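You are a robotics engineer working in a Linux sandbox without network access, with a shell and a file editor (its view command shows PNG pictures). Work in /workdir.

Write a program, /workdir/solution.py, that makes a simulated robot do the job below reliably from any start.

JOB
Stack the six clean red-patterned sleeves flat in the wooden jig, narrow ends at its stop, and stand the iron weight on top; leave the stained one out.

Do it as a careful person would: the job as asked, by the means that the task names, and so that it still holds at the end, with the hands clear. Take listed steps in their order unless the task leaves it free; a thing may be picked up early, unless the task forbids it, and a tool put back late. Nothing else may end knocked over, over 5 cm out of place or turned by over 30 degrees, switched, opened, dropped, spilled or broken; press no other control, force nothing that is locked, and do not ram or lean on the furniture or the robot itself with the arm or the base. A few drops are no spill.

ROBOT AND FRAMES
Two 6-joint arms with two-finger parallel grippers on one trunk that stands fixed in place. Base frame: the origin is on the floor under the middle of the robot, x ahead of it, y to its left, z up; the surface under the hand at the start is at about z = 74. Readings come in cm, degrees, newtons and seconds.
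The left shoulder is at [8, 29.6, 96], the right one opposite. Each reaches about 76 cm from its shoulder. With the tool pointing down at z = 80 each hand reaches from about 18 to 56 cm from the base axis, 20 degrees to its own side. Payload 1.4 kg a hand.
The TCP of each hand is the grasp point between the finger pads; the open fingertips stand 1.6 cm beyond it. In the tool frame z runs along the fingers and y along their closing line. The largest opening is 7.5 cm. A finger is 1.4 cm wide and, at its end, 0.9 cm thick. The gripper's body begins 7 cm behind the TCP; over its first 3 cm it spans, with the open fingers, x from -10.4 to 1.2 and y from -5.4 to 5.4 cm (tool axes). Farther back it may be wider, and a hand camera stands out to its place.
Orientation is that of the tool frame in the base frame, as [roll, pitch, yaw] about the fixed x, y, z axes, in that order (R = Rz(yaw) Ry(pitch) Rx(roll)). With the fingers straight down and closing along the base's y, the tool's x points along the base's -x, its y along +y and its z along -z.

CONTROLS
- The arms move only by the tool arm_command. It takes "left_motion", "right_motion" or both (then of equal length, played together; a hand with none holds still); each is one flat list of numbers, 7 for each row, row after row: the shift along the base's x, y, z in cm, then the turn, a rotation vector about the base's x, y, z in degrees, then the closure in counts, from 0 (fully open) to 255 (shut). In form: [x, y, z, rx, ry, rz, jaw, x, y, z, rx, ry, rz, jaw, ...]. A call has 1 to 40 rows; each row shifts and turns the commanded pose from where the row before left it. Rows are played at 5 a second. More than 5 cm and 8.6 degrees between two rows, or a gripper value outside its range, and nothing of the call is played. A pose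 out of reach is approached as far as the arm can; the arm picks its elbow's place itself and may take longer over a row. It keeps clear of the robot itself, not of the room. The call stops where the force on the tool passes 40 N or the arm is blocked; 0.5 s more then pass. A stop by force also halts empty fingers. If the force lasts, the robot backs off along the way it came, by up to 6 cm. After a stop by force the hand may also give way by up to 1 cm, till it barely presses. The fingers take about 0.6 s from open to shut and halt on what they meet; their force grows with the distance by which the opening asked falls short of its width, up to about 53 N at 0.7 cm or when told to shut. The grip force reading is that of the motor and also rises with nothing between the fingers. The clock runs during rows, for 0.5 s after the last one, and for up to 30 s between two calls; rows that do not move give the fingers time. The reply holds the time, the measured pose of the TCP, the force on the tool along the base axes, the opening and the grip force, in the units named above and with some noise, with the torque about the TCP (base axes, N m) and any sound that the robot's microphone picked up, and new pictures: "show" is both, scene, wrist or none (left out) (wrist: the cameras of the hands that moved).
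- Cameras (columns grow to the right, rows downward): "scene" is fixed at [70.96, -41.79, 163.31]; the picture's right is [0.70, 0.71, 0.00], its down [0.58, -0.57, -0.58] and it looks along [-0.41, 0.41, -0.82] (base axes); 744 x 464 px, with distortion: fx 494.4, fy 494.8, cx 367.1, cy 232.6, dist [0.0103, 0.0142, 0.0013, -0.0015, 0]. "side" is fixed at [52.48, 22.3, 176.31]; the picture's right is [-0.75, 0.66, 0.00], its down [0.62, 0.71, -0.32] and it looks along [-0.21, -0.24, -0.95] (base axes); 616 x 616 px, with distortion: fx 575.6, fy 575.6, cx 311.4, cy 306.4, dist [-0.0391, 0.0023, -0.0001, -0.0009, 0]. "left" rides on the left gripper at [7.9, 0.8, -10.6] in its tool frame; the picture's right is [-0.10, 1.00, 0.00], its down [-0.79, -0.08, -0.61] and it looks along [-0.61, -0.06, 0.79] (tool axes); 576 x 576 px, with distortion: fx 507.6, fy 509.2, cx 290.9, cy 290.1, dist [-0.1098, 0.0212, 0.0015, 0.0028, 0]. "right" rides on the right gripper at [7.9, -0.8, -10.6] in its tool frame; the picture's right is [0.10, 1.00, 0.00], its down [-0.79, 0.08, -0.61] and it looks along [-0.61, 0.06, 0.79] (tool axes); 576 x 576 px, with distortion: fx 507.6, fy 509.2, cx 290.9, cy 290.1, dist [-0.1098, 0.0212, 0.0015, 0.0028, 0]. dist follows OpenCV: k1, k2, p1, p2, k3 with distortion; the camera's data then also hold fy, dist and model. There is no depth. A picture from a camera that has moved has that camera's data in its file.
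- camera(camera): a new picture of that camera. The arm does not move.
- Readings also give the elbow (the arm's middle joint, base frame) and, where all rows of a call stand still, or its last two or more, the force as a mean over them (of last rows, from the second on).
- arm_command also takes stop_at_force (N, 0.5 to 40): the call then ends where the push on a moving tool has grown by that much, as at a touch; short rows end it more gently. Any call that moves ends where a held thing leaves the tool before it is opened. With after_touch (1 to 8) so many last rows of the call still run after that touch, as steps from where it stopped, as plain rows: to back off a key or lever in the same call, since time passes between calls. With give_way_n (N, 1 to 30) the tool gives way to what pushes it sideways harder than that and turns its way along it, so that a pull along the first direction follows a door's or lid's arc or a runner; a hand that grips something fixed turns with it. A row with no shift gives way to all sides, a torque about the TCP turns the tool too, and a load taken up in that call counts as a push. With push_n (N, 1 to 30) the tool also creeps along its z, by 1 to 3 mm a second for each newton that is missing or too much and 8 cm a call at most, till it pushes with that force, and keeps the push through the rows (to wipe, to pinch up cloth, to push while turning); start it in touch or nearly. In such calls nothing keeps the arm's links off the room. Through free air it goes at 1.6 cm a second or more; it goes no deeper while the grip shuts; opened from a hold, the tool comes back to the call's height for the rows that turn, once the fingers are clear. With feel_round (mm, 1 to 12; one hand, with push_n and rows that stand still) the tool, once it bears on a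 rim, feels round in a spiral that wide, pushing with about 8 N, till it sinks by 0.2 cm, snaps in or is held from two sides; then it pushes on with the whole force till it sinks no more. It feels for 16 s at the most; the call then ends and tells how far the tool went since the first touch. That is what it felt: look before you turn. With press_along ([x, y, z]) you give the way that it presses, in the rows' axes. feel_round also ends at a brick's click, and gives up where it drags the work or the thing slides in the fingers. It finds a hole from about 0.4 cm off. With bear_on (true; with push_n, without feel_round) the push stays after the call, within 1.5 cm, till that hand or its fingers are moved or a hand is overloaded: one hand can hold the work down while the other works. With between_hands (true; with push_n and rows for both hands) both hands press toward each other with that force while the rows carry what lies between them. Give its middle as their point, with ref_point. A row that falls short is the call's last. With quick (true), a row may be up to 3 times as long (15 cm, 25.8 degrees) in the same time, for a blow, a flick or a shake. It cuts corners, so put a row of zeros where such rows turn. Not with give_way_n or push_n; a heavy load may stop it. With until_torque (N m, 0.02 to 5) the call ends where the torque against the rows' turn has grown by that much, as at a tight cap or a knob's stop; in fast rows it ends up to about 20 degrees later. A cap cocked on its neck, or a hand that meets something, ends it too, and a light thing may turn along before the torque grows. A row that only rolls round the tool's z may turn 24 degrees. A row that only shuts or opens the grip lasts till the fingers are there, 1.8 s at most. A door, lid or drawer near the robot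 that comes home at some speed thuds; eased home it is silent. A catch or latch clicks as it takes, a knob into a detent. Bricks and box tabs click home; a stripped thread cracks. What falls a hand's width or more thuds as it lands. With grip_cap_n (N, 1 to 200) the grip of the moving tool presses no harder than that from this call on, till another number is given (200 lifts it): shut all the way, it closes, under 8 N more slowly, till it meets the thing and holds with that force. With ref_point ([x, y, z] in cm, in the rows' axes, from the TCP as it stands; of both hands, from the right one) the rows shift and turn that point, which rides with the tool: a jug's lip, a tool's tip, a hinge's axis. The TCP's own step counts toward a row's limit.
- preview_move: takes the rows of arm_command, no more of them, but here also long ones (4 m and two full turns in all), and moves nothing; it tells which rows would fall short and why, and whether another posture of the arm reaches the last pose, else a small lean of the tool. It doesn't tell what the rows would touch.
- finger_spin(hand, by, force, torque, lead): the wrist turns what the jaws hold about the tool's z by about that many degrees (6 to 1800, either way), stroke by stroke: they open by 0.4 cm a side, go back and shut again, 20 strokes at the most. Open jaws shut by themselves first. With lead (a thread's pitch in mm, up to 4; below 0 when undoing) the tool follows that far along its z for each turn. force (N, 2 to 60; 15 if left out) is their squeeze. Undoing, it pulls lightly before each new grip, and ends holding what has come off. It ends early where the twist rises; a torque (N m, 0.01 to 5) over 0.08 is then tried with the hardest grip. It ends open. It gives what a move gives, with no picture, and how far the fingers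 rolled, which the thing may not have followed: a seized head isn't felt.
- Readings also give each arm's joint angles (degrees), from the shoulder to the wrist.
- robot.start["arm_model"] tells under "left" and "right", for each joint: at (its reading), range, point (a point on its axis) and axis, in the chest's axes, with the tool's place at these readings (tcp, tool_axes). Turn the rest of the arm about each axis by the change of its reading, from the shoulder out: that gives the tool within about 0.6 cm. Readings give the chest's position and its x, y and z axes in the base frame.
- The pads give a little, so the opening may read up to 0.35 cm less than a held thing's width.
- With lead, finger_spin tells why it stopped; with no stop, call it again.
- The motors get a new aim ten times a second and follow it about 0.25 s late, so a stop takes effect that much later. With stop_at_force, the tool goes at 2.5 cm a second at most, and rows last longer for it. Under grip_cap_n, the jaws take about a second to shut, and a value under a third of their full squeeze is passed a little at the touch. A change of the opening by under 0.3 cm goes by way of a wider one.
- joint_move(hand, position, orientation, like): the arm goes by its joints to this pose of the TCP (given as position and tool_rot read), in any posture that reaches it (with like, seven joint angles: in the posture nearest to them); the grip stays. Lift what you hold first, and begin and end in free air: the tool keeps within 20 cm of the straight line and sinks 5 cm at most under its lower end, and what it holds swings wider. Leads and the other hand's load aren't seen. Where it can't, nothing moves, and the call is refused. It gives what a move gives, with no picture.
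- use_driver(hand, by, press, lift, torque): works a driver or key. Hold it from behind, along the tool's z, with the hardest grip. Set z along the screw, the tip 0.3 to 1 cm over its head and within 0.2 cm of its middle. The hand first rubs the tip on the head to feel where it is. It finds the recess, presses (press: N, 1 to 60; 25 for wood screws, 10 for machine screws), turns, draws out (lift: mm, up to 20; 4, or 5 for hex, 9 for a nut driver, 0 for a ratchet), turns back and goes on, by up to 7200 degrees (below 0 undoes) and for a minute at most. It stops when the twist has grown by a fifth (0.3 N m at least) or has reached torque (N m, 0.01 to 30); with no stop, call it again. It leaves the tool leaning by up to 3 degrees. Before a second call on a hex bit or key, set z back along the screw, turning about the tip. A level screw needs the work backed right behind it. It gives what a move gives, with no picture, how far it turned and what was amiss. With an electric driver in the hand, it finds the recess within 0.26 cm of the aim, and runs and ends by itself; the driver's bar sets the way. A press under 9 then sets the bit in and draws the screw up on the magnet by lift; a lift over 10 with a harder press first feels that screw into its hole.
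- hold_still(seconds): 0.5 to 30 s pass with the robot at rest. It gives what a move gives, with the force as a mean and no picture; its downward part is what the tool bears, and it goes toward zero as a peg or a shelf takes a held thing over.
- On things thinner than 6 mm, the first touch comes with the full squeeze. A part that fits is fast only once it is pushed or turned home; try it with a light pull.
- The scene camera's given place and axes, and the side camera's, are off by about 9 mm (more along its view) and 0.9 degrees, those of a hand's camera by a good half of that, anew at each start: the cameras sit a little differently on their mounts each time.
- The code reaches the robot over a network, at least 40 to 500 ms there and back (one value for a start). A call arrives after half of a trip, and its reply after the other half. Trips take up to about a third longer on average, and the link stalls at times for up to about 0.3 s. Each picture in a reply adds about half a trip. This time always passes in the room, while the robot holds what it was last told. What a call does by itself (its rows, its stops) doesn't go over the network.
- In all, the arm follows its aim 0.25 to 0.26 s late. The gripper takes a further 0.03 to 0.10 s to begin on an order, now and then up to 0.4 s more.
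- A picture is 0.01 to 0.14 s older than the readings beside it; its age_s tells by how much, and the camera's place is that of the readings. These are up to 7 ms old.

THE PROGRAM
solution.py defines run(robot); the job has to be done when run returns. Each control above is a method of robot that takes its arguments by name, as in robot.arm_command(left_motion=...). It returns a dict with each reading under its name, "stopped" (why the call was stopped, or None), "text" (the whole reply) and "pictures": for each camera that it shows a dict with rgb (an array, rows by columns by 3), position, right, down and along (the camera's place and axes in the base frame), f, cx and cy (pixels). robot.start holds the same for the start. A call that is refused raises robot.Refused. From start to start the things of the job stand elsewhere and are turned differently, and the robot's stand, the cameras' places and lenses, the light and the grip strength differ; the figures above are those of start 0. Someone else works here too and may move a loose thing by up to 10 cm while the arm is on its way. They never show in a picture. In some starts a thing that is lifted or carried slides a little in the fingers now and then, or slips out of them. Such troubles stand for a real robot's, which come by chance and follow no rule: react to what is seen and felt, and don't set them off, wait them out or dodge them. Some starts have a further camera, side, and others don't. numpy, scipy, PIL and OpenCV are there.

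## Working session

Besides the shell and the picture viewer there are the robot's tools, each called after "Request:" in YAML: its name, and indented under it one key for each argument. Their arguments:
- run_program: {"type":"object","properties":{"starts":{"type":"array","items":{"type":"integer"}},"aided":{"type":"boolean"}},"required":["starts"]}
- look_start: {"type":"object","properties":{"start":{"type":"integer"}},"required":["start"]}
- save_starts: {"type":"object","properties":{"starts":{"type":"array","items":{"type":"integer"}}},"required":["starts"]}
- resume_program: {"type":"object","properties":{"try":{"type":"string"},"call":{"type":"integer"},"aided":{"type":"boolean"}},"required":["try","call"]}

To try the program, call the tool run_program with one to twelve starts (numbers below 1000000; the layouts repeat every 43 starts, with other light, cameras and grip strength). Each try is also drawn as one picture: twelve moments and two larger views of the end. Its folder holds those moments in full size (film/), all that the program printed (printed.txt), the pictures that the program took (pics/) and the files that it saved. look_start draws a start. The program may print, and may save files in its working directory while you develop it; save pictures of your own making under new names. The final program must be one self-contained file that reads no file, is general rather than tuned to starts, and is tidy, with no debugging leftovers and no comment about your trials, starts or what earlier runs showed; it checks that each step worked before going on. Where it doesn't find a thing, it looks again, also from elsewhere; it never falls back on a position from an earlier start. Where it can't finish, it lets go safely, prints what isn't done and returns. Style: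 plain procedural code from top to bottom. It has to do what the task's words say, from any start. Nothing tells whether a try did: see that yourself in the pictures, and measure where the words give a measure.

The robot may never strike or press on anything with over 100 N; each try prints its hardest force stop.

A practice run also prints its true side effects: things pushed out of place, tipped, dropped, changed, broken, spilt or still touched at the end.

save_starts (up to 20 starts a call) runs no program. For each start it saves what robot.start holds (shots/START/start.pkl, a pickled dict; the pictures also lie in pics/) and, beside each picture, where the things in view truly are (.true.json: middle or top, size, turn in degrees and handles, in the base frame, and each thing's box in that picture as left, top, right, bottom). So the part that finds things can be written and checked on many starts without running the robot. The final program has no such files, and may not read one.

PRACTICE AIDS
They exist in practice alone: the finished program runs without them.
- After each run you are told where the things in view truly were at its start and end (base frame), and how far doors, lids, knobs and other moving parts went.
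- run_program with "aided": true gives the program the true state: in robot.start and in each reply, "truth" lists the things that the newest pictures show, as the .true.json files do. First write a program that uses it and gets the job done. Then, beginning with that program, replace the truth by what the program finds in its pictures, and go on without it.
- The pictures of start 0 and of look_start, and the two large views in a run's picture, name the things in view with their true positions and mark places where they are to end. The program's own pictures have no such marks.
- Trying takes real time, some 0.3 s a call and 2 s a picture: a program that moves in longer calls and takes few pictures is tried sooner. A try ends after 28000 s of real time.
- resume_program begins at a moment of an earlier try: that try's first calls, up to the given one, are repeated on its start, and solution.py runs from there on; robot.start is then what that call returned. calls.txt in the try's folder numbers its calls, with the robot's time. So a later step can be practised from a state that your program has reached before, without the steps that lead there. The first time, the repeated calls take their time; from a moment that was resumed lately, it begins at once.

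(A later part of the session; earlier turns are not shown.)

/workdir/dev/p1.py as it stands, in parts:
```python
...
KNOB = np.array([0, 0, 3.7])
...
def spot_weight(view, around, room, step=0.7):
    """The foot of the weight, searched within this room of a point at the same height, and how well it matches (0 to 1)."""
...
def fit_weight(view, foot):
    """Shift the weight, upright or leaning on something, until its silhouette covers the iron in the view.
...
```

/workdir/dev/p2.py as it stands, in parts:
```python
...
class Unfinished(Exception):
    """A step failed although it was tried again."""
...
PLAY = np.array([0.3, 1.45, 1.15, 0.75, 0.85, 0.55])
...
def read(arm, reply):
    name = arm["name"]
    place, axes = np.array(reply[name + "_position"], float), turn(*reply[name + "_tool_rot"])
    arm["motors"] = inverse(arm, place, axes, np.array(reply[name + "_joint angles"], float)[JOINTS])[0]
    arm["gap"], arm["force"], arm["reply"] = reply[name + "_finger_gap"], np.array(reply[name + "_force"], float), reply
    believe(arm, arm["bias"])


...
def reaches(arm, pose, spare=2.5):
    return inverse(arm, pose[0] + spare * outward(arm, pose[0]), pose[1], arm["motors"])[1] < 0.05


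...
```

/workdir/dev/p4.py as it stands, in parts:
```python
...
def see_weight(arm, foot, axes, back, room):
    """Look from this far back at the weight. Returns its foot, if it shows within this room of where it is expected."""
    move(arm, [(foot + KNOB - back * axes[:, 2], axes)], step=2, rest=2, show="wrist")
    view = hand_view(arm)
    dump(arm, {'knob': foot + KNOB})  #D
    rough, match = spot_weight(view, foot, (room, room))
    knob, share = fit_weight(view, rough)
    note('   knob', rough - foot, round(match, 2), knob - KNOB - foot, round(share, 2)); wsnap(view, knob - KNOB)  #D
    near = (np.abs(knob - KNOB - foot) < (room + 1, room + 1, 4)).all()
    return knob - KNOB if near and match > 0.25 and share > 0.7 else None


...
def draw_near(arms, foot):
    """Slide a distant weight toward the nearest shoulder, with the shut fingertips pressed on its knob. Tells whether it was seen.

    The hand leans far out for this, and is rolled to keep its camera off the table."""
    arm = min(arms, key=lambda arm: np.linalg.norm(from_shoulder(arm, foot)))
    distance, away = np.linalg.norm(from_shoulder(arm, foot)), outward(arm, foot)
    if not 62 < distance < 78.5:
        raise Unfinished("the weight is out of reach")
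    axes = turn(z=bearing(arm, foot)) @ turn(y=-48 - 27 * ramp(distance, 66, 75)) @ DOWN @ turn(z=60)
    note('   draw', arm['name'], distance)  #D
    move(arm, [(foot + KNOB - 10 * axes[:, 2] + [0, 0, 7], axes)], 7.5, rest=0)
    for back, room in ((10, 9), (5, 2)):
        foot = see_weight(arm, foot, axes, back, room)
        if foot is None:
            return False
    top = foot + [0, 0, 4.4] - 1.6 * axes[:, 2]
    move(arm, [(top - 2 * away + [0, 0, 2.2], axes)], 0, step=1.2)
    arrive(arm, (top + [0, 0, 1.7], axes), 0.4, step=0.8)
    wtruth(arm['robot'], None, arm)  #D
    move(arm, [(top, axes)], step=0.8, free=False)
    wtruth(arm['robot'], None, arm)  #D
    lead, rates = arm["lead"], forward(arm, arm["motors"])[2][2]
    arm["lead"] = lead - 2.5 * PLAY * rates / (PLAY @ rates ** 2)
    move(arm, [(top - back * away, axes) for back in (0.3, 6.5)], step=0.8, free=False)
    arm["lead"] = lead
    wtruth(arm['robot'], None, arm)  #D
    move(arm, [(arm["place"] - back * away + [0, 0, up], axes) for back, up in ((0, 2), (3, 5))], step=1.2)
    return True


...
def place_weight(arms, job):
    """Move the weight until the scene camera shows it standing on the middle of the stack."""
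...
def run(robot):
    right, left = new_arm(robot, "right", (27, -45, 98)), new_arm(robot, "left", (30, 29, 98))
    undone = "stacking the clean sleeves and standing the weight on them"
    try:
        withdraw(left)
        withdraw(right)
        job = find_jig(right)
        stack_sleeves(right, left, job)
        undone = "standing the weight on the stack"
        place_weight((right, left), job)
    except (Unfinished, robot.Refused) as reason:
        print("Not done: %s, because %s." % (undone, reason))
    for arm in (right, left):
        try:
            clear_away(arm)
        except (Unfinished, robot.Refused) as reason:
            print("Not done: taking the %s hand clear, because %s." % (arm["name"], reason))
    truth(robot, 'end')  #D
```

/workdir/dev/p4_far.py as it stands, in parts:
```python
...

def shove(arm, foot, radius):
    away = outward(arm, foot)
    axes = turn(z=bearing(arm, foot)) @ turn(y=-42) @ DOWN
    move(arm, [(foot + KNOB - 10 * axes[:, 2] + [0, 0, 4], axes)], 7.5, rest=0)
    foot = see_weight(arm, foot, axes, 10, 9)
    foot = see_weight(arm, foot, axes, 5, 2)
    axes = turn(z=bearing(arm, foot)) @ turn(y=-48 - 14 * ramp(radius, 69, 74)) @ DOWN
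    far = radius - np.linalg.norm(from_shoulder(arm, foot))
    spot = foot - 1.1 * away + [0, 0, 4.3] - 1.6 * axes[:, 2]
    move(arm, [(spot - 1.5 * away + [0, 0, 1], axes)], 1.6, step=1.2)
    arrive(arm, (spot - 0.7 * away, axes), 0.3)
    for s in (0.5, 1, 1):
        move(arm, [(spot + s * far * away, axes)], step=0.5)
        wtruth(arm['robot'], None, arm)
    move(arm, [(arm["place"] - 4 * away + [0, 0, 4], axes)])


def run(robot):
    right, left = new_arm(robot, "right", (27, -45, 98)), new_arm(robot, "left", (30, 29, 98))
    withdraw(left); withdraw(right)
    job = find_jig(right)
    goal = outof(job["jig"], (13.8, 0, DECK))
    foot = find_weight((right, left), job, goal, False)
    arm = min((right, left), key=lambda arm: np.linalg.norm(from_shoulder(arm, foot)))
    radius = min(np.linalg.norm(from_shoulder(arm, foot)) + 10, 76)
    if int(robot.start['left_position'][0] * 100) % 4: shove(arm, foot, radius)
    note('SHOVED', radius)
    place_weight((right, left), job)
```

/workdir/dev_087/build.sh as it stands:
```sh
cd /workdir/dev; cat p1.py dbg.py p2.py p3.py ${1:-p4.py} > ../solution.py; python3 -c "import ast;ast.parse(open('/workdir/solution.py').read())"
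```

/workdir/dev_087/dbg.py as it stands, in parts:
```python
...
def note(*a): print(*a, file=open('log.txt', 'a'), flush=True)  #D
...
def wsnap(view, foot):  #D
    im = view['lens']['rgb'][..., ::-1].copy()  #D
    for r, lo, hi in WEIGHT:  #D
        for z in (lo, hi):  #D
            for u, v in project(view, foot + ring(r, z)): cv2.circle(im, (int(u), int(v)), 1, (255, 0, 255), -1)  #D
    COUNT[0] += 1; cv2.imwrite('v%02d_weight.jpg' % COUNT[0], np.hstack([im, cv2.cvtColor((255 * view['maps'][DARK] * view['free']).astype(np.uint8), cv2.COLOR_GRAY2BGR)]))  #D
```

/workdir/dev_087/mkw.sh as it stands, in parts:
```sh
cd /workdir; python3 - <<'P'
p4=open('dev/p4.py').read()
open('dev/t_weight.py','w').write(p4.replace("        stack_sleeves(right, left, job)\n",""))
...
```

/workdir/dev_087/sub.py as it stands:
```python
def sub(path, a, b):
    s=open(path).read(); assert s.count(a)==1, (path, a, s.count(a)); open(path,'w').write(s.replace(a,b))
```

```bash
cd /workdir && python3 - <<'E'
import sys; sys.path.insert(0,'dev')
from sub import sub
sub('dev/p4.py','''    rough, match = spot_weight(view, foot, (room, room))
    knob, share = fit_weight(view, rough)
    note('   knob', rough - foot, round(match, 2), knob - KNOB - foot, round(share, 2)); wsnap(view, knob - KNOB)  #D
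''','''    knob, match = fit_weight(view, spot_weight(view, foot, (room, room))[0])
    note('   knob', knob - KNOB - foot, round(match, 2)); wsnap(view, knob - KNOB)  #D
''')
sub('dev/p4.py','if near and match > 0.25 and share > 0.7 else None','if near and match > 0.7 else None')
sub('dev/p4.py','''    if not 62 < distance < 78.5:
        raise Unfinished("the weight is out of reach")
''','''    if distance < 62:
        raise Unfinished("the weight cannot be gripped where it stands")
''')
sub('dev/p4.py','''    top = foot + [0, 0, 4.4] - 1.6 * axes[:, 2]
''','''    top = foot + [0, 0, 4.4] - 1.6 * axes[:, 2]
    if not reaches(arm, (top, axes), 0):
        raise Unfinished("the weight is out of reach")
''')
s=open('dev/p4_far.py').read()
s=s.replace('+ 10, 76)','+ 9.5, 74.6)').replace("    if int(robot.start['left_position'][0] * 100) % 4: shove(arm, foot, radius)\n","    shove(arm, foot, radius)\n    arm['lead'] = np.array([-PLAY, PLAY])\n")
s=s.replace("    place_weight((right, left), job)\n","    try: place_weight((right, left), job)\n    except Unfinished as e: print(e)\n")
open('dev/p4_far.py','w').write(s)
E
sh dev/build.sh "p4.py p4_far.py"
```

```text
(no output)
```

Request:
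run_program:
  starts: [18,48,57,61]
  aided: true

```text
start 18: the program ran to its end; ended at 128 s after 83 calls; force stops 0; side effects: none; picture: runs/093_start18/film.png
truly, at the start (base frame, cm): red-patterned sleeve middle [43.4, 34.2, 75.0]; red-patterned sleeve middle [43.7, 26.9, 75.0]; red-patterned sleeve middle [44.0, 20.1, 75.0]; red-patterned sleeve middle [43.4, 12.9, 75.0]; red-patterned sleeve middle [44.0, -1.1, 75.0]; red-patterned sleeve middle [43.4, -8.2, 75.0]; round iron weight middle [69.2, -18.0, 76.3], turned 179.0 degrees; red locking key middle [33.5, -42.0, 75.0], turned -83.0 degrees; red locking key middle [41.5, -42.0, 75.0], turned -98.0 degrees; steel printing frame middle [36.0, -59.5, 74.9], turned -90.0 degrees; stained red-patterned sleeve middle [43.7, 6.1, 75.0]; spit picture block middle [52.8, -46.5, 75.2], turned -2.0 degrees; letter a block middle [52.8, -40.0, 75.2], turned -87.0 degrees; letter r block middle [52.8, -53.0, 75.2], turned -96.0 degrees; letter o block middle [60.5, -45.6, 75.2], turned -85.0 degrees; letter m block middle [60.5, -40.0, 75.2], turned -94.0 degrees
truly, at the end (base frame, cm): red-patterned sleeve middle [43.4, 34.2, 75.0]; red-patterned sleeve middle [43.7, 26.9, 75.0]; red-patterned sleeve middle [44.0, 20.1, 75.0]; red-patterned sleeve middle [43.4, 12.9, 75.0]; red-patterned sleeve middle [44.0, -1.1, 75.0]; red-patterned sleeve middle [43.4, -8.2, 75.0]; round iron weight middle [43.3, -24.4, 77.5], turned -179.0 degrees; red locking key middle [33.5, -42.0, 75.0], turned -83.0 degrees; red locking key middle [41.5, -42.0, 75.0], turned -98.0 degrees; steel printing frame middle [36.0, -59.5, 74.9], turned -90.0 degrees; spit picture block middle [52.8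, -46.5, 75.2], turned -2.0 degrees; letter a block middle [52.8, -40.0, 75.2], turned -87.0 degrees; stained red-patterned sleeve middle [43.7, 6.1, 75.0]; letter r block middle [52.8, -53.0, 75.2], turned -96.0 degrees; letter o block middle [60.5, -45.6, 75.2], turned -85.0 degrees; letter m block middle [60.5, -40.0, 75.2], turned -94.0 degrees

start 48: the program ran to its end; ended at 125 s after 83 calls; force stops 0; side effects: none; picture: runs/093_start48/film.png
truly, at the start (base frame, cm): red-patterned sleeve middle [43.4, 34.2, 75.0]; red-patterned sleeve middle [43.7, 26.9, 75.0]; red-patterned sleeve middle [44.0, 20.1, 75.0]; red-patterned sleeve middle [43.4, 12.9, 75.0]; red-patterned sleeve middle [44.0, -1.0, 75.0]; red-patterned sleeve middle [43.4, -8.1, 75.0]; round iron weight middle [73.0, -17.3, 76.3], turned -16.0 degrees; red locking key middle [33.5, -42.0, 75.0], turned -83.0 degrees; stained red-patterned sleeve middle [43.7, 6.2, 75.0]; red locking key middle [41.5, -42.0, 75.0], turned -98.0 degrees; steel printing frame middle [36.0, -59.5, 74.9], turned -90.0 degrees; spit picture block middle [52.8, -46.5, 75.2], turned -2.0 degrees; letter a block middle [52.8, -40.0, 75.2], turned -87.0 degrees; letter r block middle [52.8, -53.0, 75.2], turned -96.0 degrees; letter o block middle [60.5, -45.5, 75.2], turned -85.0 degrees; letter m block middle [60.5, -40.0, 75.2], turned -94.0 degrees
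truly, at the end (base frame, cm): red-patterned sleeve middle [43.4, 34.2, 75.0]; red-patterned sleeve middle [43.7, 26.9, 75.0]; red-patterned sleeve middle [44.0, 20.1, 75.0]; red-patterned sleeve middle [43.4, 12.9, 75.0]; red-patterned sleeve middle [44.0, -1.0, 75.0]; red-patterned sleeve middle [43.4, -8.1, 75.0]; round iron weight middle [43.8, -24.2, 77.5], turned -8.0 degrees; red locking key middle [33.5, -42.0, 75.0], turned -83.0 degrees; red locking key middle [41.5, -42.0, 75.0], turned -98.0 degrees; steel printing frame middle [36.0, -59.5, 74.9], turned -90.0 degrees; spit picture block middle [52.8, -46.5, 75.2], turned -2.0 degrees; letter a block middle [52.8, -40.0, 75.2], turned -87.0 degrees; letter r block middle [52.8, -53.0, 75.2], turned -96.0 degrees; stained red-patterned sleeve middle [43.7, 6.2, 75.0]; letter o block middle [60.5, -45.5, 75.2], turned -85.0 degrees; letter m block middle [60.5, -40.0, 75.2], turned -94.0 degrees

start 57: the program ran to its end; ended at 127 s after 83 calls; force stops 0; side effects: none; picture: runs/093_start57/film.png
truly, at the start (base frame, cm): red-patterned sleeve middle [38.4, 44.2, 75.0]; red-patterned sleeve middle [38.7, 36.9, 75.0]; red-patterned sleeve middle [39.0, 30.1, 75.0]; red-patterned sleeve middle [38.4, 22.9, 75.0]; red-patterned sleeve middle [39.0, 9.0, 75.0]; red-patterned sleeve middle [38.4, 1.9, 75.0]; round iron weight middle [66.6, -4.7, 76.3], turned -130.0 degrees; red locking key middle [28.5, -32.0, 75.0], turned -83.0 degrees; steel printing frame middle [31.0, -49.5, 74.9], turned -90.0 degrees; red locking key middle [36.5, -32.0, 75.0], turned -98.0 degrees; stained red-patterned sleeve middle [38.7, 16.2, 75.0]; letter r block middle [47.8, -43.0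, 75.2], turned -96.0 degrees; spit picture block middle [47.8, -36.5, 75.2], turned -2.0 degrees; letter a block middle [47.8, -30.0, 75.2], turned -87.0 degrees; letter a block middle [55.5, -41.1, 75.2], turned 88.0 degrees; letter o block middle [55.5, -35.5, 75.2], turned -85.0 degrees
truly, at the end (base frame, cm): red-patterned sleeve middle [38.4, 44.2, 75.0]; red-patterned sleeve middle [38.7, 36.9, 75.0]; red-patterned sleeve middle [39.0, 30.1, 75.0]; red-patterned sleeve middle [38.4, 22.9, 75.0]; red-patterned sleeve middle [39.0, 9.0, 75.0]; red-patterned sleeve middle [38.4, 1.9, 75.0]; round iron weight middle [38.8, -14.3, 77.5], turned -125.0 degrees; steel printing frame middle [31.0, -49.5, 74.9], turned -90.0 degrees; red locking key middle [28.5, -32.0, 75.0], turned -83.0 degrees; stained red-patterned sleeve middle [38.7, 16.2, 75.0]; red locking key middle [36.5, -32.0, 75.0], turned -98.0 degrees; letter r block middle [47.8, -43.0, 75.2], turned -96.0 degrees; yellow spacing bar middle [33.5, -67.0, 74.6], turned 2.0 degrees; spit picture block middle [47.8, -36.5, 75.2], turned -2.0 degrees; letter a block middle [47.8, -30.0, 75.2], turned -87.0 degrees; letter s block middle [55.5, -46.7, 75.2], turned -93.0 degrees

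start 61: the program ran to its end; ended at 149 s after 98 calls; force stops 0; side effects: none; picture: runs/093_start61/film.png
truly, at the start (base frame, cm): red-patterned sleeve middle [43.4, 34.2, 75.0]; red-patterned sleeve middle [43.7, 26.9, 75.0]; red-patterned sleeve middle [44.0, 20.1, 75.0]; red-patterned sleeve middle [43.4, 12.9, 75.0]; red-patterned sleeve middle [44.0, -1.0, 75.0]; red-patterned sleeve middle [43.4, -8.1, 75.0]; round iron weight middle [69.3, -17.9, 76.3], turned 179.0 degrees; red locking key middle [33.5, -42.0, 75.0], turned -83.0 degrees; red locking key middle [41.5, -42.0, 75.0], turned -98.0 degrees; stained red-patterned sleeve middle [43.7, 6.2, 75.0]; steel printing frame middle [36.0, -59.5, 74.9], turned -90.0 degrees; spit picture block middle [52.8, -46.5, 75.2], turned -2.0 degrees; letter a block middle [52.8, -40.0, 75.2], turned -87.0 degrees; letter r block middle [52.8, -53.0, 75.2], turned -96.0 degrees; letter o block middle [60.5, -45.5, 75.2], turned -85.0 degrees; letter m block middle [60.5, -40.0, 75.2], turned -94.0 degrees
truly, at the end (base frame, cm): red-patterned sleeve middle [43.4, 34.2, 75.0]; red-patterned sleeve middle [43.7, 26.9, 75.0]; red-patterned sleeve middle [44.0, 20.1, 75.0]; red-patterned sleeve middle [43.4, 12.9, 75.0]; red-patterned sleeve middle [44.0, -1.0, 75.0]; red-patterned sleeve middle [43.4, -8.1, 75.0]; round iron weight middle [43.3, -24.0, 77.5], turned -171.0 degrees; red locking key middle [33.5, -42.0, 75.0], turned -83.0 degrees; red locking key middle [41.5, -42.0, 75.0], turned -98.0 degrees; steel printing frame middle [36.0, -59.5, 74.9], turned -90.0 degrees; spit picture block middle [52.8, -46.5, 75.2], turned -2.0 degrees; letter a block middle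 [52.8, -40.0, 75.2], turned -87.0 degrees; letter r block middle [52.8, -53.0, 75.2], turned -96.0 degrees; stained red-patterned sleeve middle [43.7, 6.2, 75.0]; letter o block middle [60.5, -45.5, 75.2], turned -85.0 degrees; letter m block middle [60.5, -40.0, 75.2], turned -94.0 degrees
```

```bash
cd /workdir && for r in runs/093_*; do echo "== $r"; sed -n '/SHOVED/,$p' $r/log.txt | grep -E "SHOVED|WEIGHT|draw|plan|knob|RESYNC|stopped" | grep -v tcp-knob | sed -E "s/\{'tilt': ([0-9.]+).*\}/tilt \1/; s/jig \[[^]]*\]//" | cut -c1-150; done
```

```text
== runs/093_start18
SHOVED 74.19182610492948
     WEIGHT [ 79.2 -15.7  76.3]  tilt 0 
   draw right 75.39749077228085
   knob [-1.32  2.01  1.13] 0.91
   knob [-0.11  0.47 -0.3 ] 0.91
     WEIGHT [ 72.7 -16.6  76.3]  tilt 0 
   draw right 68.38654479253658
   knob [0.39 1.99 0.74] 0.91
   knob [-0.78  0.43 -0.14] 0.95
     WEIGHT [ 67.9 -17.3  76.3]  tilt 0 
   plan right 45 [ 68.3  -18.04  74.  ] [10.88  8.04]
   knob [ 0.03  0.06 -2.23] 0.96
   plan right 45 [ 68.33 -17.98  74.  ] [10.93  8.04]
   knob [-0.95 -0.29  0.09] 0.89
     WEIGHT [ 43.3 -24.4  77.5]  tilt 0 
== runs/093_start48
SHOVED 74.6
     WEIGHT [ 78.9 -15.9  76.3]  tilt 0 
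   draw right 73.92697385023503
   knob [0.7  2.1  0.26] 0.93
   knob [-0.17  0.13 -0.16] 0.92
     WEIGHT [ 72.8 -16.7  76.3]  tilt 0 
   draw right 67.60795966232011
   knob [ 1.11  1.94 -0.07] 0.92
   knob [-0.28  0.09 -0.05] 0.94
     WEIGHT [ 67.2 -17.5  76.3]  tilt 0 
   plan right 40 [ 66.73 -17.72  74.  ] [11.43  8.73]
   knob [ 0.81  0.75 -0.41] 0.96
   plan right 45 [ 67.54 -16.96  74.  ] [11.96  8.73]
   knob [-0.42 -0.16  0.24] 0.9
     WEIGHT [ 43.8 -24.2  77.5]  tilt 0 
== runs/093_start57
SHOVED 74.6
     WEIGHT [73.3 -1.5 76.3]  tilt 0 
   draw right 73.00065779683023
   RESYNC 2.63 []
   knob [1.33 1.13 0.31] 0.86
   knob [-0.07  0.22 -0.32] 0.91
     WEIGHT [68.1 -3.4 76.3]  tilt 0 
   draw right 67.66986910195008
   knob [ 1.51  1.26 -0.22] 0.95
   knob [-0.61  0.39  0.05] 0.95
     WEIGHT [63.1 -5.2 76.3]  tilt 0 
   plan right 45 [63.56 -5.36 74.  ] [23.16 25.74]
   knob [ 0.76  0.78 -0.05] 0.95
   plan right 45 [64.32 -4.58 74.  ] [23.54 25.74]
   knob [-0.63  0.35  0.5 ] 0.94
     WEIGHT [ 38.8 -14.3  77.5]  tilt 0 
== runs/093_start61
SHOVED 73.96611353083915
     WEIGHT [ 78.7 -15.6  76.3]  tilt 0 
   draw right 74.05513456765328
   knob [-0.22  1.69  0.79] 0.93
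   knob [ 0.1   0.02 -0.38] 0.92
     WEIGHT [ 72.4 -16.5  76.3]  tilt 0 
   draw right 67.60302285225748
   knob [0.58 2.27 0.52] 0.95
   knob [-0.72  0.07 -0.18] 0.96
     WEIGHT [ 66.6 -17.3  76.3]  tilt 0 
   plan right 40 [ 66.71 -18.27  74.  ] [10.94  8.21]
   knob [-0.06  0.34 -1.87] 0.93
   plan right 40 [ 66.65 -17.93  74.  ] [11.26  8.21]
   knob [-0.59 -0.28  0.06] 0.91
  mv r t 102.4 err [0.25 0.05 0.19] [ 0.06 -0.3   0.1 ] F [ 0.5 -0.1 -0.9] gap 0.02 stopped in row 7 (right hand): the held thing left the tool; the c
stopped in row 7 (right hand): the held thing left the tool; the commanded pose is now the measured one
   RESYNC 0.32 ['stopped in row 7 (right hand): the held thing left the tool; the commanded pose is now the measured one']
  mv r t 103.3 err [ 0.01 -0.03 -0.02] [-0.09  0.09 -0.06] F [2.8 0.  1. ] gap 0.02 stopped in row 1 (right hand): the held thing left the tool; the c
stopped in row 1 (right hand): the held thing left the tool; the commanded pose is now the measu
   RESYNC 0.04 ['stopped in row 1 (right hand): the held thing left the tool; the commanded pose is now the measured one']
     WEIGHT [ 65.  -17.5  76.3]  tilt 0 
   plan right 40 [ 64.61 -17.57  74.  ] [11.98  8.21]
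   knob [ 0.77 -0.93 -1.84] 0.94
   plan right 40 [ 65.38 -18.5   74.  ] [10.97  8.21]
   knob [-0.78 -0.4   0.16] 0.91
     WEIGHT [ 43.3 -24.   77.5]  tilt 0 
```

```bash
cd /workdir; sh dev/build.sh; wc -l solution.py; grep -c '#D$' solution.py; cat dev/build.sh
```

```text
1151 solution.py
94
cd /workdir/dev; cat p1.py dbg.py p2.py p3.py ${1:-p4.py} > ../solution.py; python3 -c "import ast;ast.parse(open('/workdir/solution.py').read())"
```

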